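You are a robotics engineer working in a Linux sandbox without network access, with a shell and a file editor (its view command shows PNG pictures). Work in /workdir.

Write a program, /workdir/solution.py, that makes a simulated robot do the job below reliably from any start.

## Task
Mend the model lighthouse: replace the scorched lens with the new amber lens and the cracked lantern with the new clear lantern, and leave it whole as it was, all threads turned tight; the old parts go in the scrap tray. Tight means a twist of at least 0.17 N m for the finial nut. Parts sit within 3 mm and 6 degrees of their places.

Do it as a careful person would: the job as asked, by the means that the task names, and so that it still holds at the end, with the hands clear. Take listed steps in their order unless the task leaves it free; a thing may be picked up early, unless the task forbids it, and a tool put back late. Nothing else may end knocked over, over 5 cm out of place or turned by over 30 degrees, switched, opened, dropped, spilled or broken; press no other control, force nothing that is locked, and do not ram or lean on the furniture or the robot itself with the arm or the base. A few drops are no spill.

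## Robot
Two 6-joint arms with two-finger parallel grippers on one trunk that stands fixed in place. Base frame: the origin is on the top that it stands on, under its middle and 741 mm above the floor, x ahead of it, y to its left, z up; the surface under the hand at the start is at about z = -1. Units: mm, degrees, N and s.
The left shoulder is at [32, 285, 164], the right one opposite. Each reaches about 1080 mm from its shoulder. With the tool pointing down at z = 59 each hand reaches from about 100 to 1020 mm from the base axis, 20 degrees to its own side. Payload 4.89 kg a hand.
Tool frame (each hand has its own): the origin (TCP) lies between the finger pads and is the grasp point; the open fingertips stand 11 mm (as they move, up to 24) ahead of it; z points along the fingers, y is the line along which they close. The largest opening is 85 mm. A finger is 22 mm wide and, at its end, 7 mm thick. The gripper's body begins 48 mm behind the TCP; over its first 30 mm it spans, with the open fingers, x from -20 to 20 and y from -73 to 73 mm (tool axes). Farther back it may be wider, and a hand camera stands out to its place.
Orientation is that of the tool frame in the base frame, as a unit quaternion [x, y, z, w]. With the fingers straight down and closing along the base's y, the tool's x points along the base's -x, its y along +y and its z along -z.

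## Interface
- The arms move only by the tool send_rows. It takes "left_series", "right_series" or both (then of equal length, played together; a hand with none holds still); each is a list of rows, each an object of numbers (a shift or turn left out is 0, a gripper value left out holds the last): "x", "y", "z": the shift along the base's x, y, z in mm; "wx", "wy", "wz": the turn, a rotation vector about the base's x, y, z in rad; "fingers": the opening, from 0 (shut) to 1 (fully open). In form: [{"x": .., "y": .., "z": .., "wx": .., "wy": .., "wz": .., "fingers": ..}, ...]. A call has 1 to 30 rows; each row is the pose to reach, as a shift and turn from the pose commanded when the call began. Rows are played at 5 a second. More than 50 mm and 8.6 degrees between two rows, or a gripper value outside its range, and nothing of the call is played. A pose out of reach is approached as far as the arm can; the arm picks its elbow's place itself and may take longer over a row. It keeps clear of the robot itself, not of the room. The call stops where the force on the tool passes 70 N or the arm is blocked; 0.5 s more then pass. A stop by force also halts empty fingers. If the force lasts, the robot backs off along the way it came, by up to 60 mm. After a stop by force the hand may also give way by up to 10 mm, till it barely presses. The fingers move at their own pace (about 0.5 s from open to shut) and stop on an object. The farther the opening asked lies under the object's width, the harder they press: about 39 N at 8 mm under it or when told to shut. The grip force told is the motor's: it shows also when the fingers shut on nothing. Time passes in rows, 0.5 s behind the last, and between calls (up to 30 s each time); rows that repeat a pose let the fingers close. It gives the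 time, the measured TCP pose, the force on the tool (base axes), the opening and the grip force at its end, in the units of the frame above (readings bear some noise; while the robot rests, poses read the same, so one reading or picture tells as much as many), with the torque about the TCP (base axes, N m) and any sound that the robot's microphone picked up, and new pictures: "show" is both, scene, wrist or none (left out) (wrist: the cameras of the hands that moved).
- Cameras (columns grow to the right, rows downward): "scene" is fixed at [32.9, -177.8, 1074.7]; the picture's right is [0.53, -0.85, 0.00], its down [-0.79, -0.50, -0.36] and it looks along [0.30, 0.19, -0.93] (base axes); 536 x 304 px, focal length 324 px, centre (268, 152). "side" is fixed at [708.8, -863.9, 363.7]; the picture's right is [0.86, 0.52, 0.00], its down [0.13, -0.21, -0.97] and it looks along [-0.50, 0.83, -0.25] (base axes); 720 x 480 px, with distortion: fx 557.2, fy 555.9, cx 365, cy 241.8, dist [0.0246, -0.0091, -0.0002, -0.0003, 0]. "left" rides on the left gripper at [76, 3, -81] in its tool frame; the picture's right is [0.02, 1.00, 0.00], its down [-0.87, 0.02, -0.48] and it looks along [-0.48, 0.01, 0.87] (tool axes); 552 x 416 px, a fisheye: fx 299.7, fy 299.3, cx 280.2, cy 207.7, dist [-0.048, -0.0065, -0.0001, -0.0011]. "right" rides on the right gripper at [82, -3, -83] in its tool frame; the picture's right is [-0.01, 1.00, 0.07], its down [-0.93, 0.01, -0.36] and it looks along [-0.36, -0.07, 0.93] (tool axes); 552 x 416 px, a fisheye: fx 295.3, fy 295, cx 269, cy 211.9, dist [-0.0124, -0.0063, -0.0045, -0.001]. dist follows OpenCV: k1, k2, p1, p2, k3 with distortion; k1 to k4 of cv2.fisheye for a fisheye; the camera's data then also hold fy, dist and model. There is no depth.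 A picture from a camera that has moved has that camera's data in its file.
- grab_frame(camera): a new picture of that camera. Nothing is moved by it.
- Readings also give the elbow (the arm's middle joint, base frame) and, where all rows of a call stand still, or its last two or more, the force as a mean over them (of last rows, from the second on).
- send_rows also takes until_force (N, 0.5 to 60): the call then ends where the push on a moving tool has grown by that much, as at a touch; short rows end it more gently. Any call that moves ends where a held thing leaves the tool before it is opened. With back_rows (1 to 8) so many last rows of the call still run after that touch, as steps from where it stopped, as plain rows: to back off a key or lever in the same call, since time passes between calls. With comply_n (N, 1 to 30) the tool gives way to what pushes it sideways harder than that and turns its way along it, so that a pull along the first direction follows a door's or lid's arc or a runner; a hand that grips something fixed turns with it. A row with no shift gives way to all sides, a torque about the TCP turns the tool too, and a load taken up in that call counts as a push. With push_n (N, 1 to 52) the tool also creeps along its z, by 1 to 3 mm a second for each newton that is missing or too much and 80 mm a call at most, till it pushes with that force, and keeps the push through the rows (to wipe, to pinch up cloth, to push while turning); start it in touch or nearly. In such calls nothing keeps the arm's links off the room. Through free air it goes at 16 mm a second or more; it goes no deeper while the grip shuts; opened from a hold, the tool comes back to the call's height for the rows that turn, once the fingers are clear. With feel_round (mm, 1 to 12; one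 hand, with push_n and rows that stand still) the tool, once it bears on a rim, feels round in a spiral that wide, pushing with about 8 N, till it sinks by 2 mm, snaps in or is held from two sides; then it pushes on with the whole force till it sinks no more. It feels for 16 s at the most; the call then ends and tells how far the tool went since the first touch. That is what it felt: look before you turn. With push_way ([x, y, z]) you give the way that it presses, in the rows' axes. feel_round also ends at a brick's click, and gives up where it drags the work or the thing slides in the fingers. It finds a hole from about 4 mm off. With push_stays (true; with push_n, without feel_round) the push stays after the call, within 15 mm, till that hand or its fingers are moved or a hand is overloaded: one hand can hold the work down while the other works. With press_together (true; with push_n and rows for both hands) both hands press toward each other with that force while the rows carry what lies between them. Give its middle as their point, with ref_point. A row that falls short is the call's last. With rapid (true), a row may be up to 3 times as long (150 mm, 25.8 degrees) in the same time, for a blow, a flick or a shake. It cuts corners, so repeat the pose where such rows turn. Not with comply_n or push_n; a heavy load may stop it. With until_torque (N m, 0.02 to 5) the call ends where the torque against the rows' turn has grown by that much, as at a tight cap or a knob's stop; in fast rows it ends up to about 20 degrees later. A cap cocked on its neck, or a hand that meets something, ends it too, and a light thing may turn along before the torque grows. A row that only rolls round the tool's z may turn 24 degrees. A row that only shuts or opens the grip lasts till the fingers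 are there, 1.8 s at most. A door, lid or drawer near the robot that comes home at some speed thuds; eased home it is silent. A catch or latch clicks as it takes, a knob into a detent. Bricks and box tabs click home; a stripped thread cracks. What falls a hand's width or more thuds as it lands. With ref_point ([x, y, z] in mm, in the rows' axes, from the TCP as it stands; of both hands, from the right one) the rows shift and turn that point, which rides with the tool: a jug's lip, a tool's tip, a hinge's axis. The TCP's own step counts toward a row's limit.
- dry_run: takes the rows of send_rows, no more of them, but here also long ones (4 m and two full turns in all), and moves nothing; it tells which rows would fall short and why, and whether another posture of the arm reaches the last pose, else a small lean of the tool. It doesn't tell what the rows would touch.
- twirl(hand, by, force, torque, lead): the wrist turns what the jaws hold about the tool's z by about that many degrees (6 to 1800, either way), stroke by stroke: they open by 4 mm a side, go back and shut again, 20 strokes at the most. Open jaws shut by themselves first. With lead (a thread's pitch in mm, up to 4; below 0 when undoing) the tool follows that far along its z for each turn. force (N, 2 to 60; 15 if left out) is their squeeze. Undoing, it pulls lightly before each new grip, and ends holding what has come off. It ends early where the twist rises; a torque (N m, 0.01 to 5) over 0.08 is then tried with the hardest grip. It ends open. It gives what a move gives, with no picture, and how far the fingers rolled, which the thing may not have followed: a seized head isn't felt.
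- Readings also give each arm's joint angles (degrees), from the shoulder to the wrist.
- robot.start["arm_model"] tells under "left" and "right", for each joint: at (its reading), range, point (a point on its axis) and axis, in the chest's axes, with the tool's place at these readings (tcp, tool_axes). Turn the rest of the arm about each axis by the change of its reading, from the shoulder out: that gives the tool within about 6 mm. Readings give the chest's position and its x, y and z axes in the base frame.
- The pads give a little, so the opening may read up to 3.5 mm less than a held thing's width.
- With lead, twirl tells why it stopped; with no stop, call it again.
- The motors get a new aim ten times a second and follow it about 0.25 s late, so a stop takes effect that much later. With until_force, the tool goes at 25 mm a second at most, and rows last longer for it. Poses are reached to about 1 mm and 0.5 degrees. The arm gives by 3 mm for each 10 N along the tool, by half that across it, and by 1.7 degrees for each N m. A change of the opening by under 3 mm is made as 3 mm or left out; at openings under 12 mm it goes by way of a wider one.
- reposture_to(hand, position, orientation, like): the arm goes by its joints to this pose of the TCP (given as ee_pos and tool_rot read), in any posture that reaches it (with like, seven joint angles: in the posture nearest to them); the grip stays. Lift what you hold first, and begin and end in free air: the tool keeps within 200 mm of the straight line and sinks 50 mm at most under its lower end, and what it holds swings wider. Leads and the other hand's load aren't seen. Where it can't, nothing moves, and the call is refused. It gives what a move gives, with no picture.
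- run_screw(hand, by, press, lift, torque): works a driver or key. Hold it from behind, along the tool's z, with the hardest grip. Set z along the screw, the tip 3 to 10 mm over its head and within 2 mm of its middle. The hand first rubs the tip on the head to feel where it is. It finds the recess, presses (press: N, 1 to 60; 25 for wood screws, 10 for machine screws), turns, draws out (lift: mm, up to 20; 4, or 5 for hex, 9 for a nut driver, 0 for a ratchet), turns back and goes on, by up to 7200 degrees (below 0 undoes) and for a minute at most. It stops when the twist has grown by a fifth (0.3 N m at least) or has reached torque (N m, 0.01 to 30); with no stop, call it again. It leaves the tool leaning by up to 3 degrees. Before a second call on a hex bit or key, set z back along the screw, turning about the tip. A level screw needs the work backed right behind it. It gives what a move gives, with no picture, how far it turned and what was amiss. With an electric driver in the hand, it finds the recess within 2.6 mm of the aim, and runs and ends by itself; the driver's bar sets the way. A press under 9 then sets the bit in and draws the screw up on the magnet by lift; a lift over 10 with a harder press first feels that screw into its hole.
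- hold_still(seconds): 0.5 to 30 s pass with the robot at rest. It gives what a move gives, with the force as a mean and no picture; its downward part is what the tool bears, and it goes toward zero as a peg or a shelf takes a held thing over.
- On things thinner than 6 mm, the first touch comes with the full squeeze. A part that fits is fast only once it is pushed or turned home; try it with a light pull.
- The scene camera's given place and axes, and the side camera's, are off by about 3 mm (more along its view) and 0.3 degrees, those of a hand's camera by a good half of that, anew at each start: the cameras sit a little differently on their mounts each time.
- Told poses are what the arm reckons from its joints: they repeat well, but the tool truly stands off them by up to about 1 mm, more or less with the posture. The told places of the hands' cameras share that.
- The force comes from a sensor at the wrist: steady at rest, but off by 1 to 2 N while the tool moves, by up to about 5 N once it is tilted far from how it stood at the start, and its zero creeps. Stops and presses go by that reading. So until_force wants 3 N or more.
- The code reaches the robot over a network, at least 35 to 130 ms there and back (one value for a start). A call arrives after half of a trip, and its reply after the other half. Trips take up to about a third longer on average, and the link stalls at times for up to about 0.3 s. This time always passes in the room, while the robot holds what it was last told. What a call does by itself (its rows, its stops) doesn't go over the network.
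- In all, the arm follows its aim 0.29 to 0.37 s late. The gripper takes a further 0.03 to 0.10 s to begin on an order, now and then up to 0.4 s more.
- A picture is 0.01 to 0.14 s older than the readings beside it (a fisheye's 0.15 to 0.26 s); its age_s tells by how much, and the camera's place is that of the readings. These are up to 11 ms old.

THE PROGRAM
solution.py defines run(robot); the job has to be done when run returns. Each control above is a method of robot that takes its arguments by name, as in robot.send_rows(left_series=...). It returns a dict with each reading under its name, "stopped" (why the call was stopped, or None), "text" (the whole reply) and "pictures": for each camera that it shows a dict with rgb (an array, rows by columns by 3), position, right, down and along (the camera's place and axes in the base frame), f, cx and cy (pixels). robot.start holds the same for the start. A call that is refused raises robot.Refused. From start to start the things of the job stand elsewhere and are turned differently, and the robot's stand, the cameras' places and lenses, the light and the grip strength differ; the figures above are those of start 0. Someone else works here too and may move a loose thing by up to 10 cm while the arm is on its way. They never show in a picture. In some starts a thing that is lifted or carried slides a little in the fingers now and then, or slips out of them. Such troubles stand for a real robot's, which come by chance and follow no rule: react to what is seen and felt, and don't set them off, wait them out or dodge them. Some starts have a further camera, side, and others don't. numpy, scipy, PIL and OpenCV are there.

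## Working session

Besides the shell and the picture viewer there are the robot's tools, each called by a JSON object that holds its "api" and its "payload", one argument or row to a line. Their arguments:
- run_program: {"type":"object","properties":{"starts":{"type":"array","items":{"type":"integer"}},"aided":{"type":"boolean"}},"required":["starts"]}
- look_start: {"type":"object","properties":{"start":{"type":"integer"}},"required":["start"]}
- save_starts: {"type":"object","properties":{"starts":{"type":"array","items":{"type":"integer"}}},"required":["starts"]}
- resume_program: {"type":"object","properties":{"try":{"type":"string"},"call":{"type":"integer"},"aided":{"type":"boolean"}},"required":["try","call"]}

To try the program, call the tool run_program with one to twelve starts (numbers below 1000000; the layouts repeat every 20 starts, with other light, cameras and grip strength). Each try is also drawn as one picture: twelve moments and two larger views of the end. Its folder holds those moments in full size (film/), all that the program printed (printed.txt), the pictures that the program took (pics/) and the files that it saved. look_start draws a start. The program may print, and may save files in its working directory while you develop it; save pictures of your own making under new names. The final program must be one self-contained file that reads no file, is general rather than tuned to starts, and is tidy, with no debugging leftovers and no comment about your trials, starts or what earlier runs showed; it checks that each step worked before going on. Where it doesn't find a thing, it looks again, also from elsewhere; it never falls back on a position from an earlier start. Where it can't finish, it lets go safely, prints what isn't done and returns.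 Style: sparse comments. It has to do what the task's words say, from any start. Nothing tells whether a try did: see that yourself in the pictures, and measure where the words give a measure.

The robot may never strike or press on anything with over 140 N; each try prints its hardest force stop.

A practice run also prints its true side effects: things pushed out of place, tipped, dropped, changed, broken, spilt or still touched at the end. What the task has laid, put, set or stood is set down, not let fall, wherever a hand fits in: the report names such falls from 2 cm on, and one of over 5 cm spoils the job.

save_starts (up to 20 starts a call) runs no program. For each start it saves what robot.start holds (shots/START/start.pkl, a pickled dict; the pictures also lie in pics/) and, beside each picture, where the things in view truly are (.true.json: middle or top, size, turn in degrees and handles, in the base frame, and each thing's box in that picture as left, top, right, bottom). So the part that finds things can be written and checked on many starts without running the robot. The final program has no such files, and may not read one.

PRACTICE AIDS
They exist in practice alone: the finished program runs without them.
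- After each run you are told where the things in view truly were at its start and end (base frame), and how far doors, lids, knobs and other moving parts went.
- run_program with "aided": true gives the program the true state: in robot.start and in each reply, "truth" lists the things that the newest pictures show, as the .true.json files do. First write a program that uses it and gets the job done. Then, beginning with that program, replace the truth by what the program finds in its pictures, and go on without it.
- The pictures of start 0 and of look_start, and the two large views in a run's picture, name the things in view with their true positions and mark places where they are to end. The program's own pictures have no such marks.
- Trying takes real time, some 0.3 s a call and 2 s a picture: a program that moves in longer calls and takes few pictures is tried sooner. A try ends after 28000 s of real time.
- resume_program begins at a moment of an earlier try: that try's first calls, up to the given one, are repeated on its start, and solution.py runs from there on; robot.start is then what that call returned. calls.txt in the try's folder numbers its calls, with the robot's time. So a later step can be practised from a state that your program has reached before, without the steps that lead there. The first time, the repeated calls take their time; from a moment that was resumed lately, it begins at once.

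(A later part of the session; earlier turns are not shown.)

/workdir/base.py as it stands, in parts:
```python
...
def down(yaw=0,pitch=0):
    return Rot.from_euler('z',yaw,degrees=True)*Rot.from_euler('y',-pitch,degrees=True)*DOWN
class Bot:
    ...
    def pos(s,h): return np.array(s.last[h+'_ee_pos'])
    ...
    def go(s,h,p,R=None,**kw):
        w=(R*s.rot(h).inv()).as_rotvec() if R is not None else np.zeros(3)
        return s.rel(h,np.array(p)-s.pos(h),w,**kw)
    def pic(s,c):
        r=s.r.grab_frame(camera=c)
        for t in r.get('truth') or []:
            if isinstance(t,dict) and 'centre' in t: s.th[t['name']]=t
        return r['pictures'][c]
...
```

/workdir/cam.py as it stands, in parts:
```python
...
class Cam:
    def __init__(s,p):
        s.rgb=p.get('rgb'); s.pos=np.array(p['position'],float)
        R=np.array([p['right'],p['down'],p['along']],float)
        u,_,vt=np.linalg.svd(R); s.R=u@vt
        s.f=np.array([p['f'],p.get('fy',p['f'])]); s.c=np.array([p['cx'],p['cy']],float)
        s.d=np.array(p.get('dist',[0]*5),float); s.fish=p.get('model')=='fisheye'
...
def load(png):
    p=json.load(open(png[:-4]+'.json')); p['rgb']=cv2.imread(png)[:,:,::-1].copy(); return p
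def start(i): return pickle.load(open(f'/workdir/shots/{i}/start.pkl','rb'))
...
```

View /workdir/v/m.png

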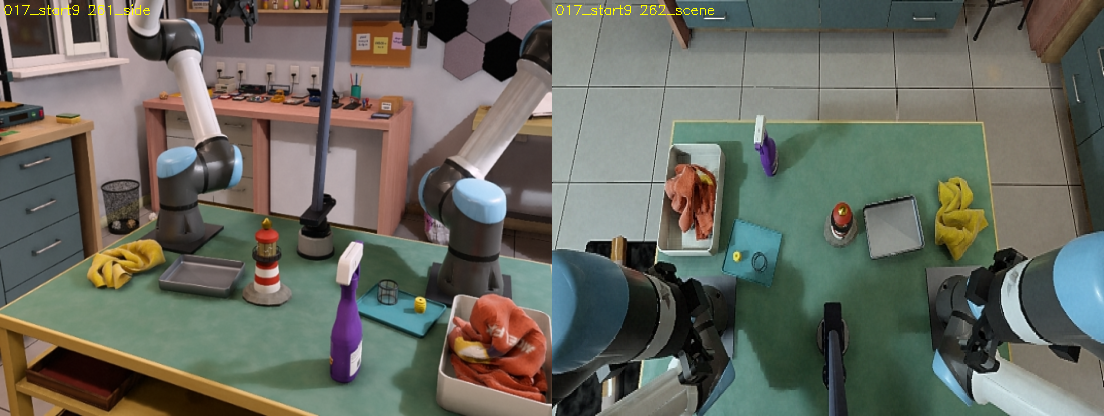

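```bash
cd /workdir
mkdir -p src; cat > src/a_head.py <<'E'
"""Mends the model lighthouse: swaps its lens and lantern and tightens the finial nut."""
from dataclasses import dataclass, replace

import cv2
import numpy as np
from scipy import ndimage
from scipy.spatial.transform import Rotation

UP = np.array([0.0, 0.0, 1.0])
LEVEL = Rotation.identity()
TOOL_DOWN = Rotation.from_quat([0, 1, 0, 0])


def unit(v):
    return v / (np.linalg.norm(v, axis=-1, keepdims=True) + 1e-9)


def turn(axis, degrees):
    return Rotation.from_rotvec(np.radians(degrees) * np.asarray(axis, float))


def at_height(point, z):
    return np.array([point[0], point[1], z], float)


def apart(a, b):
    return np.linalg.norm(np.asarray(a)[..., :2] - np.asarray(b)[..., :2], axis=-1)


def tip_reach(opening):
    """How far the fingertips stand ahead of the TCP."""
    return np.sqrt(57.15 ** 2 - (opening / 2 - 5.5) ** 2) - 32.65


E
cat > src/b_vision.py <<'E'
class View:
    """A picture with its camera; for a hand camera also the hand and the mount's error."""

    def __init__(self, picture, hand=None, mount=None):
        self.rgb = np.ascontiguousarray(picture["rgb"], np.uint8)
        u, _, vt = np.linalg.svd(np.array([picture[k] for k in ("right", "down", "along")], float))
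        self.told_axes = u @ vt
        self.told_position = np.array(picture["position"], float)
        self.focal = np.array([picture["f"], picture.get("fy", picture["f"])], float)
        self.centre = np.array([picture["cx"], picture["cy"]], float) - 0.5
        self.fisheye = picture.get("model") == "fisheye"
        dist = list(picture.get("dist", [0, 0]))
        self.dist = np.array([1] + (dist if self.fisheye else dist[:2]), float)[::-1]
        self.hand = hand
        self.mount = np.zeros(6) if mount is None else mount
        self.size = np.array(self.rgb.shape[1::-1])
        r, g, b = cv2.split(cv2.GaussianBlur(self.rgb.astype(np.float32), (0, 0), 0.7))
        self.tones = cv2.merge([(r + g + b) / 3, 0.7 * (r - g), 0.5 * ((r + g) / 2 - b)])

    def camera(self, change=0.0):
        mount = self.mount + change
        axes = Rotation.from_rotvec(mount[3:], degrees=True).as_matrix() @ self.told_axes
        return self.told_position + mount[:3] @ self.told_axes, axes

    def project(self, points, change=0.0):
        position, axes = self.camera(change)
        q = (points - position) @ axes.T
        radius = np.hypot(q[..., 0], q[..., 1]) + 1e-9
        angle = np.arctan2(radius, q[..., 2])
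        angle = np.minimum(angle, 1.4) if self.fisheye else np.tan(np.minimum(angle, 1.0))
        spread = angle * np.polyval(self.dist, angle ** 2) / radius
        return q[..., :2] * spread[..., None] * self.focal + self.centre

    def on_plane(self, pixel, z):
        position, axes = self.camera()
        offset = (np.asarray(pixel, float) - self.centre) / self.focal
        angle = seen = np.linalg.norm(offset)
        for _ in range(8):
            angle = min(seen / np.polyval(self.dist, angle ** 2), 1.4)
        angle = angle if self.fisheye else np.arctan(angle)
        ray = np.append(unit(offset) * np.sin(angle), np.cos(angle)) @ axes
        return position + ray * (z - position[2]) / min(ray[2], -0.01)

    def shows(self, pixels, margin=3):
        inside = ((pixels > margin) & (pixels < self.size - 1 - margin)).all(-1)
        if self.fisheye:
            inside &= np.linalg.norm((pixels - self.centre) / self.focal, axis=-1) < 0.98
        return inside

    def sample(self, image, pixels):
        flat = np.asarray(pixels, np.float32).reshape(-1, pixels.shape[-2], 2)
        values = cv2.remap(image, flat, None, cv2.INTER_LINEAR, borderMode=cv2.BORDER_REPLICATE)
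        return values.reshape(pixels.shape[:-1] + image.shape[2:])

    def behind_fingers(self, points):
        hidden = np.zeros(points.shape[:-1], bool)
        if self.hand is None:
            return hidden
        tcp, rotation, opening = self.hand
        eye = (self.camera()[0] - tcp) @ rotation.as_matrix()
        rays = (points - tcp) @ rotation.as_matrix() - eye + 1e-9
        half, tip = opening / 2 - 0.7, tip_reach(opening)
        pad = np.array([[-12, half, -60], [12, half + 15, tip + 1]])
        linkage = np.array([[-20, half + 3, -90], [20, max(half + 35, 66), tip - 30]])
        for box in (pad, linkage, pad * [1, -1, 1], linkage * [1, -1, 1]):
            a, b = (box[0] - eye) / rays, (box[1] - eye) / rays
            hidden |= np.minimum(a, b).max(-1).clip(0) < np.maximum(a, b).min(-1).clip(None, 1)
        return hidden


class Shape:
    """Round bodies about one axis, each given by its (radius, height) section."""

    GRID = 4

    def __init__(self, sections, rings=()):
        self.sections = [np.array(s, float) for s in sections]
        self.rings = np.array(rings, float).reshape(-1, 2)
        self.corners = np.vstack(self.sections + [self.rings])
        self.radius, self.height = self.corners.max(0)
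        solid = np.zeros((int(self.height + 3) * self.GRID, int(self.radius + 3) * self.GRID), np.uint8)
        for section in self.sections:
            cv2.fillPoly(solid, [np.round((section + [0, 1]) * self.GRID).astype(np.int32)], 1)
        self.solid = cv2.erode(solid, np.ones((3, 3), np.uint8)) > 0

    def carrying(self, other, z):
        return Shape(self.sections + [s + [0, z] for s in other.sections],
                     np.vstack([self.rings, other.rings + [0, z]]))

    def hides(self, points, eye, length=70):
        steps = np.arange(0.8, length, 1.2)[:, None]
        path = points[:, None] + unit(eye - points)[:, None] * steps
        column = np.round(np.hypot(path[..., 0], path[..., 1]) * self.GRID).astype(int)
        row = np.round((path[..., 2] + 1) * self.GRID).astype(int)
        rows, columns = self.solid.shape
        return self.solid[row.clip(0, rows - 1), column.clip(0, columns - 1)].any(1)

    def edges(self, eye, spacing):
        """Points and directions of the rims and outlines that are seen from eye."""
        points, ways = [], []
        for r, z in self.corners[self.corners[:, 0] > 0]:
            a = np.linspace(0, 2 * np.pi, 2 * int(np.pi * r / spacing) + 4, endpoint=False)
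            points.append(np.c_[r * np.cos(a), r * np.sin(a), z + 0 * a])
            ways.append(np.c_[-np.sin(a), np.cos(a), 0 * a])
        bearing, distance = np.arctan2(eye[1], eye[0]), np.hypot(eye[0], eye[1]) + 1e-6
        for section in self.sections:
            for (r0, z0), (r1, z1) in zip(section, section[1:]):
                if z1 - z0 < 1:
                    continue
                grazing = (r0 + (r1 - r0) / (z1 - z0) * (eye[2] - z0)) / distance
                if abs(grazing) >= 1:
                    continue
                count = int(np.hypot(r1 - r0, z1 - z0) / spacing) + 1
                for a in bearing + np.arccos(grazing) * np.array([-1, 1]):
                    low, high = (np.array([r * np.cos(a), r * np.sin(a), z]) for r, z in ((r0, z0), (r1, z1)))
                    points.append(low + np.outer((np.arange(count) + 0.5) / count, high - low))
                    ways.append(np.tile(unit(high - low), (count, 1)))
        points, ways = np.vstack(points), np.vstack(ways)
        seen = ~self.hides(points, eye)
        return points[seen], ways[seen]


@dataclass(frozen=True, eq=False)
class Body:
    """A shape in the room; match is the share of its edges that the pictures showed."""

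    shape: Shape
    foot: np.ndarray
    scale: float
    rotation: Rotation = LEVEL
    match: float = 0.0

    @property
    def axis(self):
        return self.rotation.apply(UP)

    @property
    def tilt(self):
        return np.degrees(np.arccos(np.clip(self.axis[2], -1, 1)))

    @property
    def middle(self):
        return self.point(self.shape.height / 2)

    def point(self, z):
        return self.foot + self.axis * z * self.scale

    def to_room(self, points):
        return self.foot + self.scale * points @ self.rotation.as_matrix().T

    def to_own(self, points):
        return (points - self.foot) @ self.rotation.as_matrix() / self.scale

    def changed(self, change):
        """Shifted (3 values), leaned about its middle (2, degrees) and scaled (1, percent)."""
        rotation = self.rotation * Rotation.from_rotvec([change[3], change[4], 0], degrees=True)
        scale = self.scale * (1 + change[5] / 100)
        foot = self.middle + change[:3] - rotation.apply(UP) * scale * self.shape.height / 2
        return replace(self, foot=foot, scale=scale, rotation=rotation)

    def outline(self, view, spacing=3.0):
        """Its edges in the view: own points, their pixels, their normals, and the share in sight."""
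        eye = view.camera()[0]
        pixel_size = np.linalg.norm(eye - self.middle) / view.focal[0]
        points, ways = self.shape.edges(self.to_own(eye), spacing * pixel_size)
        pixels = view.project(self.to_room(points))
        along = unit(view.project(self.to_room(points + 0.1 * ways)) - pixels)
        seen = view.shows(pixels) & ~view.behind_fingers(self.to_room(points))
        return points[seen], pixels[seen], along[seen, ::-1] * [1, -1], seen.mean()


def nearest_edges(view, pixels, normals, reach):
    """Offset and strength of the likeliest edge along each normal."""
    steps = np.arange(-reach - 1, reach + 1.01, 0.5)
    tones = view.sample(view.tones, pixels[:, None] + normals[:, None] * steps[:, None])
    slope = np.linalg.norm(tones[:, 2:] - tones[:, :-2], axis=-1)
    before, here, after = slope[:, :-2], slope[:, 1:-1], slope[:, 2:]
    steps = steps[2:-2]
    merit = (here >= before) * (here > after) * np.sqrt(here) * np.exp(-(steps / reach) ** 2)
    best = np.arange(len(pixels)), merit.argmax(1)
    bend = np.minimum(before[best] - 2 * here[best] + after[best], -1e-3)
    offset = steps[best[1]] + np.clip(0.25 * (before[best] - after[best]) / bend, -0.5, 0.5)
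    return offset, here[best] * (merit[best] > 0)


def fit(body, views, freedom, mount_freedom=(0,) * 6, reaches=(4, 3, 2, 1.5, 1.5)):
    """Draws a body onto its edges in the views; each freedom is the spread allowed to one value.

    Gives the body and the change of the camera's mount that goes with it."""
    spread = np.r_[freedom, mount_freedom].astype(float)
    free = np.flatnonzero(spread)
    change, match = np.zeros(12), 0.0
    for reach in reaches:
        slopes, misses, strengths = [], [], []
        nudged = [change + 0.01 * np.eye(12)[k] for k in free]
        current, others = body.changed(change), [body.changed(c) for c in nudged]
        for view in views:
            points, _, normals, _ = current.outline(view)
            if len(points) < 8:
                continue
            pixels = view.project(current.to_room(points), change[6:])
            offset, strength = nearest_edges(view, pixels, normals, reach)
            moved = np.array([view.project(b.to_room(points), c[6:]) for b, c in zip(others, nudged)])
            slopes.append(((moved - pixels) * normals).sum(-1).T / 0.01)
            misses.append(offset)
            strengths.append(strength)
        if not slopes:
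            return replace(body, match=0.0), np.zeros(6)
        slope, miss = np.vstack(slopes), np.concatenate(misses)
        trust = np.clip((np.concatenate(strengths) - 2) / 5, 0, 1)
        prior, step = np.diag(spread[free] ** -2.0), np.zeros(len(free))
        for _ in range(4):
            weight = 0.5 * trust / (1 + ((miss - slope @ step) / (0.35 * reach)) ** 2) ** 2
            step = np.linalg.solve(slope.T * weight @ slope + prior, slope.T * weight @ miss - prior @ change[free])
        change[free] += step
        match = float(np.mean(trust * (np.abs(miss - slope @ step) < 0.8)))
    return replace(body.changed(change), match=match), change[6:]


def slide(body, view, reach):
    """Shifts a body over the level, by up to reach, to where its edges agree best with the view."""
    _, pixels, normals, share = body.outline(view, 4.0)
    if len(pixels) < 8 or share < 0.4:
        return replace(body, match=0.0)
    span = np.ceil(reach * view.focal[0] / np.linalg.norm(view.camera()[0] - body.middle) / 1.5)
    shifts = 1.5 * np.mgrid[-span:span + 1, -span:span + 1].reshape(2, -1).T
    spots = pixels + shifts[:, None]
    across, along = (np.linalg.norm(view.sample(view.tones, spots + n) - view.sample(view.tones, spots - n), axis=-1)
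                     for n in (normals, normals[:, ::-1] * [1, -1]))
    merit = ((across - along) / (across + along + 12)).mean(1)
    middle = view.on_plane(view.project(body.middle) + shifts[merit.argmax()], body.middle[2])
    return replace(body, foot=body.foot + middle - body.middle, match=float(merit.max()))


E
cat > src/c_shapes.py <<'E'
ROOF = Shape([[(3.5, 0), (27.5, 0), (27.5, 8.3), (7.5, 20.7), (3.5, 20.7)]])
NUT = Shape([[(0, 0), (6.5, 0), (6.5, 5), (12.8, 7), (12.8, 15.5), (4, 21), (1.2, 24.8), (0, 24.8)]])
LENS = Shape([[(3.5, 0), (10.5, 0), (12.4, 10), (12.4, 16), (10.5, 25.9), (3.5, 25.9)]])
OLD_LANTERN = Shape([[(20.5, 0), (23.5, 0), (23.5, 37.3), (20.5, 37.3)]])
LANTERN = Shape([[(20.5, 0), (23.5, 0), (23.5, 2), (20.5, 2)], [(20.5, 35.3), (23.5, 35.3), (23.5, 37.3), (20.5, 37.3)]])
GALLERY = Shape([[(0, 0), (36, 0), (36, 3), (19.7, 3), (19.7, 8), (18.2, 9.5), (2.6, 9.5), (2.6, 73), (0, 73)]])
E
cat > dv.py <<'E'
import glob,cam
for f in sorted(glob.glob('/workdir/src/*.py')): exec(compile(open(f).read(),f,'exec'))
def draw(view,bodies,k=4,size=100,centre=None,text=''):
    c=view.project(bodies[0].middle) if centre is None else np.array(centre,float)
    M=np.array([[k,0,k*(size/2-c[0])],[0,k,k*(size/2-c[1])]])
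    im=cv2.warpAffine(view.rgb[:,:,::-1].copy(),M,(int(size*k),int(size*k)),flags=cv2.INTER_CUBIC)
    for b in bodies:
        _,px,n,_=b.outline(view)
        if not len(px): continue
        o,s=nearest_edges(view,px,n,1.5)
        for p,ok in zip(px,(abs(o)<.8)&(s>4)):
            cv2.circle(im,tuple(int(round(v)) for v in M@np.r_[p,1]),1,(0,255,0) if ok else (255,0,255),-1)
    cv2.putText(im,text,(3,14),0,0.45,(0,255,255),1)
    return im
def sheet(ims,cols,out='/workdir/v/m.png'):
    ims=list(ims)
    while len(ims)%cols: ims.append(ims[0]*0)
    cv2.imwrite(out,np.vstack([np.hstack(ims[j:j+cols]) for j in range(0,len(ims),cols)]))
E
cat > t1.py <<'E'
from dv import *
np.set_printoptions(precision=2,suppress=True,linewidth=150)
s=cam.start(1); c0=cam.Cam(s['pictures']['right']); R0=Rotation.from_quat(s['right_tool_rot']).as_matrix()
mount=np.zeros(6)
def V(run,n,w=85):
    p=cam.load(glob.glob(f'runs/{run:03d}*/pics/{n:03d}_right.png')[0]); c=cam.Cam(p)
    D=c.R.T@c0.R
    return View(p,(c.pos+D@(s['right_ee_pos']-c0.pos),Rotation.from_matrix(D@R0),w),mount)
if __name__=='__main__':
    vs=[V(2,n) for n in (21,23,25,30,32)]+[V(4,55,25),V(6,72,75)]
    top=ROOF.carrying(NUT,20.7)
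    b=Body(top,np.array([367,7,130.]),1.0)
    for v in vs: q=slide(b,v,8); print(q.foot,q.match)
    b,m=fit(b,vs,(5,5,5,0,0,3),(2,2,2,.2,.2,.2),(8,6,4,3,2,1.5,1.5)); mount+=m; print(b.foot,b.scale,b.match,mount)
    ims=[draw(vs[i],[b],3,130) for i in (1,2)]
    for shape,foot,views,k in [(GALLERY,[367,7,89],[V(8,144),V(8,146),V(8,151),V(8,163,24)],3),(LENS,[345,239,0],[V(8,157,40),V(8,155,40)],4),(LANTERN,[333,170,0],[V(8,155,40),V(8,157,40),V(8,144)],3),(NUT,[239,-70,-4],[V(7,67,45),V(7,90,75),V(7,86,54),V(8,148)],5),(OLD_LANTERN,[328,-286,0],[V(7,111,65),V(8,140,40)],3)]:
        q=slide(Body(shape,np.array(foot,float),1.0),views[0],5); q,_=fit(q,views,(3,3,3,0,0,3)); print(q.foot,q.scale,q.match); ims.append(draw(views[0],[q],k,390/k))
        if shape is GALLERY: ims.append(draw(views[1],[q],2,195))
    sheet(ims,4)
E
time python3 t1.py
```

```text
[369.16   4.84 130.  ] 0.5808867812156677
[369.6    4.57 130.  ] 0.5172019004821777
[371.59   5.17 130.  ] 0.4483337998390198
[369.89   4.85 130.  ] 0.5066742300987244
[370.61   4.39 130.  ] 0.5389268398284912
[363.1    8.26 130.  ] 0.3851199746131897
[362.81   7.68 130.  ] 0.4442914128303528
[366.61   6.97 129.43] 1.0014607521327996 0.6464342474937439 [ 1.95 -2.7   0.27 -0.07 -0.03  0.12]
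[365.65   7.11  89.37] 0.9832246711411415 0.570222795009613
[342.96 238.82   1.48] 1.0018132981180852 0.6445185542106628
[331.5  170.23   0.76] 0.9907014847931568 0.57720947265625
[239.27 -70.63  -4.32] 0.9885052248747557 0.6003879308700562
[ 327.16 -286.43   -0.34] 0.9981651240291228 0.6746766567230225
real	0m1.556s
user	0m1.325s
sys	0m0.243s
```

View /workdir/v/m.png

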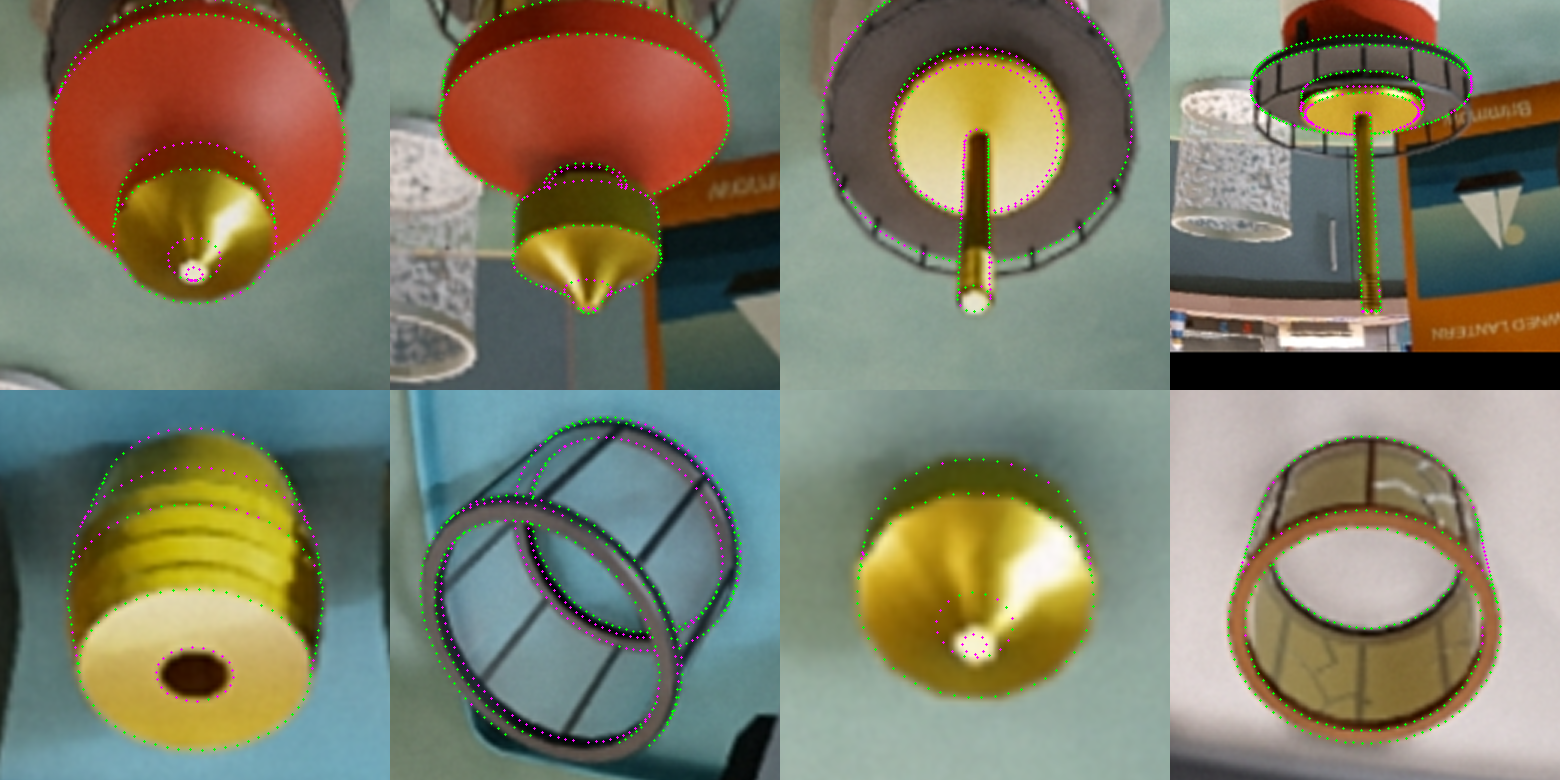

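```bash
cd /workdir; sed -n '128,136p' runs/008*/calls.txt; cat > e10.py <<'E'
def run(robot):
    b=Bot(robot); h='right'; D={}
    def snap(name):
        p=b.pic(h); D.setdefault(name,[]).append((p,b.last[h+'_ee_pos'],b.last[h+'_tool_rot'],b.last[h+'_width']))
    def tour(name,c,dz,yaws,tilt):
        c=np.array(c,float); b.go(h,[c[0],c[1],230],down(),width=85)
        for y in yaws:
            b.go(h,c+[0,0,dz],down(y)); snap(name)
        b.go(h,c+[0,0,dz+50],down(tilt)); snap(name)
        R=down(tilt,30); b.go(h,c+[0,0,dz]-R.apply([0,0,25]),R); snap(name)
        b.go(h,[c[0],c[1],230],down())
    b.go(h,[b.pos(h)[0],b.pos(h)[1],240],down())
    tour('gallery',[367,7,162],5,[-90,0,90,175],90)
    tour('lens',[345,239,26],30,[0,60,120,175],90)
    tour('lantern',[333,170,37],15,[0,-60,-100],0)
    tour('roof',[239,22,17],20,[0,-90],0)
    tour('nut',[239,-70,21],15,[0,60,100],0)
    tour('oldlantern',[328,-285,37],15,[0,-60,60],60)
    pickle.dump(D,open('geo.pkl','wb'))
E
cat base.py e10.py > solution.py
```

```text
128 332.9 s send_rows
129 333.0 s grab_frame
130 335.1 s send_rows
131 335.2 s grab_frame
132 336.4 s send_rows
133 338.5 s send_rows
134 340.1 s send_rows
135 340.2 s grab_frame
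136 341.9 s send_rows
```

{"api": "resume_program", "payload": {
  "try": "008_start1",
  "call": 131,
  "aided": true
}}

```text
start 1: the program ran to its end; ended at 438 s after 75 calls; force stops 0; side effects: none; picture: runs/018_start1/film.png
truly, at the start (base frame, mm): lighthouse tower middle [367.0, 8.0, 79.0], turned -49.0 degrees; amber lens middle [346.0, 240.0, 13.0], turned 144.0 degrees; clear lantern middle [335.0, 171.0, 19.0], turned 170.0 degrees; lantern roof middle [367.0, 7.0, 140.0], turned -49.0 degrees; finial nut middle [367.0, 7.0, 163.0], turned -49.0 degrees; cracked lantern middle [367.0, 7.0, 111.0], turned -49.0 degrees; scrap tray top [328.0, -255.0, 0.0], turned -103.0 degrees; book middle [605.0, 92.0, 96.0], turned -167.0 degrees; pen pot middle [589.0, -92.0, 45.0], turned 100.0 degrees; red t-shirt middle [496.0, 451.0, 37.0], its own corners (two of the hem, then the upper outer ends) [[505.0, 524.0, 2.0], [511.0, 437.0, 2.0], [391.0, 446.0, 1.0], [583.0, 496.0, 1.0]], the middle of its top edge [417.0, 386.0, 5.0], 16% lying open; scrap tray middle [328.0, -255.0, 8.0], turned -103.0 degrees; spares tray middle [331.0, 214.0, 1.0], turned -99.0 degrees; shirt basket middle [488.0, 455.0, 26.0], turned 174.0 degrees; polishing cloth middle [364.0, -462.0, 14.0], its own corners [[440.0, -490.0, -3.0], [465.0, -418.0, 9.0], [256.0, -449.0, -3.0], [324.0, -573.0, -3.0]], 29% lying open
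truly, at the end (base frame, mm): lighthouse tower middle [367.0, 8.0, 79.0], turned -49.0 degrees; amber lens middle [345.0, 239.0, 13.0], turned 144.0 degrees; clear lantern middle [333.0, 170.0, 19.0], turned 166.0 degrees; lantern roof middle [239.0, 22.0, 6.0], turned -56.0 degrees; finial nut middle [239.0, -70.0, 8.0], turned -51.0 degrees; scorched lens middle [327.0, -215.0, 13.0], turned -43.0 degrees; cracked lantern middle [357.0, -274.0, 19.0], turned -48.0 degrees; scrap tray top [328.0, -255.0, 0.0], turned -103.0 degrees; scrap tray middle [328.0, -255.0, 8.0], turned -103.0 degrees; polishing cloth middle [364.0, -462.0, 14.0], its own corners [[440.0, -490.0, -3.0], [465.0, -418.0, 9.0], [256.0, -449.0, -3.0], [324.0, -573.0, -3.0]], 29% lying open; red t-shirt middle [496.0, 451.0, 37.0], its own corners (two of the hem, then the upper outer ends) [[505.0, 524.0, 2.0], [511.0, 437.0, 2.0], [391.0, 446.0, 1.0], [583.0, 496.0, 1.0]], the middle of its top edge [417.0, 386.0, 5.0], 16% lying open; shirt basket middle [488.0, 455.0, 26.0], turned 174.0 degrees; pen pot middle [589.0, -92.0, 45.0], turned 100.0 degrees; spares tray middle [331.0, 214.0, 1.0], turned -99.0 degrees; book middle [605.0, 92.0, 96.0], turned -167.0 degrees
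```

```bash
cd /workdir && ls && for f in src/*.py; do echo "#### $f"; cat $f; done
```

```text
base.py
cam.py
dv.py
e1.py
e10.py
e2.py
e3.py
e4.py
e5.py
e6.py
e7.py
e8.py
e9.py
elev.py
mont.py
pics
runs
shots
solution.py
src
start0
summ.py
t1.py
v
#### src/a_head.py
"""Mends the model lighthouse: swaps its lens and lantern and tightens the finial nut."""
from dataclasses import dataclass, replace

import cv2
import numpy as np
from scipy import ndimage
from scipy.spatial.transform import Rotation

UP = np.array([0.0, 0.0, 1.0])
LEVEL = Rotation.identity()
TOOL_DOWN = Rotation.from_quat([0, 1, 0, 0])


def unit(v):
    return v / (np.linalg.norm(v, axis=-1, keepdims=True) + 1e-9)


def turn(axis, degrees):
    return Rotation.from_rotvec(np.radians(degrees) * np.asarray(axis, float))


def at_height(point, z):
    return np.array([point[0], point[1], z], float)


def apart(a, b):
    return np.linalg.norm(np.asarray(a)[..., :2] - np.asarray(b)[..., :2], axis=-1)


def tip_reach(opening):
    """How far the fingertips stand ahead of the TCP."""
    return np.sqrt(57.15 ** 2 - (opening / 2 - 5.5) ** 2) - 32.65


#### src/b_vision.py
class View:
    """A picture with its camera; for a hand camera also the hand and the mount's error."""

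    def __init__(self, picture, hand=None, mount=None):
        self.rgb = np.ascontiguousarray(picture["rgb"], np.uint8)
        u, _, vt = np.linalg.svd(np.array([picture[k] for k in ("right", "down", "along")], float))
        self.told_axes = u @ vt
        self.told_position = np.array(picture["position"], float)
        self.focal = np.array([picture["f"], picture.get("fy", picture["f"])], float)
        self.centre = np.array([picture["cx"], picture["cy"]], float) - 0.5
        self.fisheye = picture.get("model") == "fisheye"
        dist = list(picture.get("dist", [0, 0]))
        self.dist = np.array([1] + (dist if self.fisheye else dist[:2]), float)[::-1]
        self.hand = hand
        self.mount = np.zeros(6) if mount is None else mount
        self.size = np.array(self.rgb.shape[1::-1])
        r, g, b = cv2.split(cv2.GaussianBlur(self.rgb.astype(np.float32), (0, 0), 0.7))
        self.tones = cv2.merge([(r + g + b) / 3, 0.7 * (r - g), 0.5 * ((r + g) / 2 - b)])

    def camera(self, change=0.0):
        mount = self.mount + change
        axes = Rotation.from_rotvec(mount[3:], degrees=True).as_matrix() @ self.told_axes
        return self.told_position + mount[:3] @ self.told_axes, axes

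    def project(self, points, change=0.0):
        position, axes = self.camera(change)
        q = (points - position) @ axes.T
        radius = np.hypot(q[..., 0], q[..., 1]) + 1e-9
        angle = np.arctan2(radius, q[..., 2])
        angle = np.minimum(angle, 1.4) if self.fisheye else np.tan(np.minimum(angle, 1.0))
        spread = angle * np.polyval(self.dist, angle ** 2) / radius
        return q[..., :2] * spread[..., None] * self.focal + self.centre

    def on_plane(self, pixel, z):
        position, axes = self.camera()
        offset = (np.asarray(pixel, float) - self.centre) / self.focal
        angle = seen = np.linalg.norm(offset)
        for _ in range(8):
            angle = min(seen / np.polyval(self.dist, angle ** 2), 1.4)
        angle = angle if self.fisheye else np.arctan(angle)
        ray = np.append(unit(offset) * np.sin(angle), np.cos(angle)) @ axes
        return position + ray * (z - position[2]) / min(ray[2], -0.01)

    def shows(self, pixels, margin=3):
        inside = ((pixels > margin) & (pixels < self.size - 1 - margin)).all(-1)
        if self.fisheye:
            inside &= np.linalg.norm((pixels - self.centre) / self.focal, axis=-1) < 0.98
        return inside

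    def sample(self, image, pixels):
        flat = np.asarray(pixels, np.float32).reshape(-1, pixels.shape[-2], 2)
        values = cv2.remap(image, flat, None, cv2.INTER_LINEAR, borderMode=cv2.BORDER_REPLICATE)
        return values.reshape(pixels.shape[:-1] + image.shape[2:])

    def behind_fingers(self, points):
        hidden = np.zeros(points.shape[:-1], bool)
        if self.hand is None:
            return hidden
        tcp, rotation, opening = self.hand
        eye = (self.camera()[0] - tcp) @ rotation.as_matrix()
        rays = (points - tcp) @ rotation.as_matrix() - eye + 1e-9
        half, tip = opening / 2 - 0.7, tip_reach(opening)
        pad = np.array([[-12, half, -60], [12, half + 15, tip + 1]])
        linkage = np.array([[-20, half + 3, -90], [20, max(half + 35, 66), tip - 30]])
        for box in (pad, linkage, pad * [1, -1, 1], linkage * [1, -1, 1]):
            a, b = (box[0] - eye) / rays, (box[1] - eye) / rays
            hidden |= np.minimum(a, b).max(-1).clip(0) < np.maximum(a, b).min(-1).clip(None, 1)
        return hidden


class Shape:
    """Round bodies about one axis, each given by its (radius, height) section."""

    GRID = 4

    def __init__(self, sections, rings=()):
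        self.sections = [np.array(s, float) for s in sections]
        self.rings = np.array(rings, float).reshape(-1, 2)
        self.corners = np.vstack(self.sections + [self.rings])
        self.radius, self.height = self.corners.max(0)
        solid = np.zeros((int(self.height + 3) * self.GRID, int(self.radius + 3) * self.GRID), np.uint8)
        for section in self.sections:
            cv2.fillPoly(solid, [np.round((section + [0, 1]) * self.GRID).astype(np.int32)], 1)
        self.solid = cv2.erode(solid, np.ones((3, 3), np.uint8)) > 0

    def carrying(self, other, z):
        return Shape(self.sections + [s + [0, z] for s in other.sections],
                     np.vstack([self.rings, other.rings + [0, z]]))

    def hides(self, points, eye, length=70):
        steps = np.arange(0.8, length, 1.2)[:, None]
        path = points[:, None] + unit(eye - points)[:, None] * steps
        column = np.round(np.hypot(path[..., 0], path[..., 1]) * self.GRID).astype(int)
        row = np.round((path[..., 2] + 1) * self.GRID).astype(int)
        rows, columns = self.solid.shape
        return self.solid[row.clip(0, rows - 1), column.clip(0, columns - 1)].any(1)

    def edges(self, eye, spacing):
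        """Points and directions of the rims and outlines that are seen from eye."""
        points, ways = [], []
        for r, z in self.corners[self.corners[:, 0] > 0]:
            a = np.linspace(0, 2 * np.pi, 2 * int(np.pi * r / spacing) + 4, endpoint=False)
            points.append(np.c_[r * np.cos(a), r * np.sin(a), z + 0 * a])
            ways.append(np.c_[-np.sin(a), np.cos(a), 0 * a])
        bearing, distance = np.arctan2(eye[1], eye[0]), np.hypot(eye[0], eye[1]) + 1e-6
        for section in self.sections:
            for (r0, z0), (r1, z1) in zip(section, section[1:]):
                if z1 - z0 < 1:
                    continue
                grazing = (r0 + (r1 - r0) / (z1 - z0) * (eye[2] - z0)) / distance
                if abs(grazing) >= 1:
                    continue
                count = int(np.hypot(r1 - r0, z1 - z0) / spacing) + 1
                for a in bearing + np.arccos(grazing) * np.array([-1, 1]):
                    low, high = (np.array([r * np.cos(a), r * np.sin(a), z]) for r, z in ((r0, z0), (r1, z1)))
                    points.append(low + np.outer((np.arange(count) + 0.5) / count, high - low))
                    ways.append(np.tile(unit(high - low), (count, 1)))
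        points, ways = np.vstack(points), np.vstack(ways)
        seen = ~self.hides(points, eye)
        return points[seen], ways[seen]


@dataclass(frozen=True, eq=False)
class Body:
    """A shape in the room; match is the share of its edges that the pictures showed."""

    shape: Shape
    foot: np.ndarray
    scale: float
    rotation: Rotation = LEVEL
    match: float = 0.0

    @property
    def axis(self):
        return self.rotation.apply(UP)

    @property
    def tilt(self):
        return np.degrees(np.arccos(np.clip(self.axis[2], -1, 1)))

    @property
    def middle(self):
        return self.point(self.shape.height / 2)

    def point(self, z):
        return self.foot + self.axis * z * self.scale

    def to_room(self, points):
        return self.foot + self.scale * points @ self.rotation.as_matrix().T

    def to_own(self, points):
        return (points - self.foot) @ self.rotation.as_matrix() / self.scale

    def changed(self, change):
        """Shifted (3 values), leaned about its middle (2, degrees) and scaled (1, percent)."""
        rotation = self.rotation * Rotation.from_rotvec([change[3], change[4], 0], degrees=True)
        scale = self.scale * (1 + change[5] / 100)
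        foot = self.middle + change[:3] - rotation.apply(UP) * scale * self.shape.height / 2
        return replace(self, foot=foot, scale=scale, rotation=rotation)

    def outline(self, view, spacing=3.0):
        """Its edges in the view: own points, their pixels, their normals, and the share in sight."""
        eye = view.camera()[0]
        pixel_size = np.linalg.norm(eye - self.middle) / view.focal[0]
        points, ways = self.shape.edges(self.to_own(eye), spacing * pixel_size)
        pixels = view.project(self.to_room(points))
        along = unit(view.project(self.to_room(points + 0.1 * ways)) - pixels)
        seen = view.shows(pixels) & ~view.behind_fingers(self.to_room(points))
        return points[seen], pixels[seen], along[seen, ::-1] * [1, -1], seen.mean()


def nearest_edges(view, pixels, normals, reach):
    """Offset and strength of the likeliest edge along each normal."""
    steps = np.arange(-reach - 1, reach + 1.01, 0.5)
    tones = view.sample(view.tones, pixels[:, None] + normals[:, None] * steps[:, None])
    slope = np.linalg.norm(tones[:, 2:] - tones[:, :-2], axis=-1)
    before, here, after = slope[:, :-2], slope[:, 1:-1], slope[:, 2:]
    steps = steps[2:-2]
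    merit = (here >= before) * (here > after) * np.sqrt(here) * np.exp(-(steps / reach) ** 2)
    best = np.arange(len(pixels)), merit.argmax(1)
    bend = np.minimum(before[best] - 2 * here[best] + after[best], -1e-3)
    offset = steps[best[1]] + np.clip(0.25 * (before[best] - after[best]) / bend, -0.5, 0.5)
    return offset, here[best] * (merit[best] > 0)


def fit(body, views, freedom, mount_freedom=(0,) * 6, reaches=(4, 3, 2, 1.5, 1.5)):
    """Draws a body onto its edges in the views; each freedom is the spread allowed to one value.

    Gives the body and the change of the camera's mount that goes with it."""
    spread = np.r_[freedom, mount_freedom].astype(float)
    free = np.flatnonzero(spread)
    change, match = np.zeros(12), 0.0
    for reach in reaches:
        slopes, misses, strengths = [], [], []
        nudged = [change + 0.01 * np.eye(12)[k] for k in free]
        current, others = body.changed(change), [body.changed(c) for c in nudged]
        for view in views:
            points, _, normals, _ = current.outline(view)
            if len(points) < 8:
                continue
            pixels = view.project(current.to_room(points), change[6:])
            offset, strength = nearest_edges(view, pixels, normals, reach)
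            moved = np.array([view.project(b.to_room(points), c[6:]) for b, c in zip(others, nudged)])
            slopes.append(((moved - pixels) * normals).sum(-1).T / 0.01)
            misses.append(offset)
            strengths.append(strength)
        if not slopes:
            return replace(body, match=0.0), np.zeros(6)
        slope, miss = np.vstack(slopes), np.concatenate(misses)
        trust = np.clip((np.concatenate(strengths) - 2) / 5, 0, 1)
        prior, step = np.diag(spread[free] ** -2.0), np.zeros(len(free))
        for _ in range(4):
            weight = 0.5 * trust / (1 + ((miss - slope @ step) / (0.35 * reach)) ** 2) ** 2
            step = np.linalg.solve(slope.T * weight @ slope + prior, slope.T * weight @ miss - prior @ change[free])
        change[free] += step
        match = float(np.mean(trust * (np.abs(miss - slope @ step) < 0.8)))
    return replace(body.changed(change), match=match), change[6:]


def slide(body, view, reach):
    """Shifts a body over the level, by up to reach, to where its edges agree best with the view."""
    _, pixels, normals, share = body.outline(view, 4.0)
    if len(pixels) < 8 or share < 0.4:
        return replace(body, match=0.0)
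    span = np.ceil(reach * view.focal[0] / np.linalg.norm(view.camera()[0] - body.middle) / 1.5)
    shifts = 1.5 * np.mgrid[-span:span + 1, -span:span + 1].reshape(2, -1).T
    spots = pixels + shifts[:, None]
    across, along = (np.linalg.norm(view.sample(view.tones, spots + n) - view.sample(view.tones, spots - n), axis=-1)
                     for n in (normals, normals[:, ::-1] * [1, -1]))
    merit = ((across - along) / (across + along + 12)).mean(1)
    middle = view.on_plane(view.project(body.middle) + shifts[merit.argmax()], body.middle[2])
    return replace(body, foot=body.foot + middle - body.middle, match=float(merit.max()))


#### src/c_shapes.py
ROOF = Shape([[(3.5, 0), (27.5, 0), (27.5, 8.3), (7.5, 20.7), (3.5, 20.7)]])
NUT = Shape([[(0, 0), (6.5, 0), (6.5, 5), (12.8, 7), (12.8, 15.5), (4, 21), (1.2, 24.8), (0, 24.8)]])
LENS = Shape([[(3.5, 0), (10.5, 0), (12.4, 10), (12.4, 16), (10.5, 25.9), (3.5, 25.9)]])
OLD_LANTERN = Shape([[(20.5, 0), (23.5, 0), (23.5, 37.3), (20.5, 37.3)]])
LANTERN = Shape([[(20.5, 0), (23.5, 0), (23.5, 2), (20.5, 2)], [(20.5, 35.3), (23.5, 35.3), (23.5, 37.3), (20.5, 37.3)]])
GALLERY = Shape([[(0, 0), (36, 0), (36, 3), (19.7, 3), (19.7, 8), (18.2, 9.5), (2.6, 9.5), (2.6, 73), (0, 73)]])
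```

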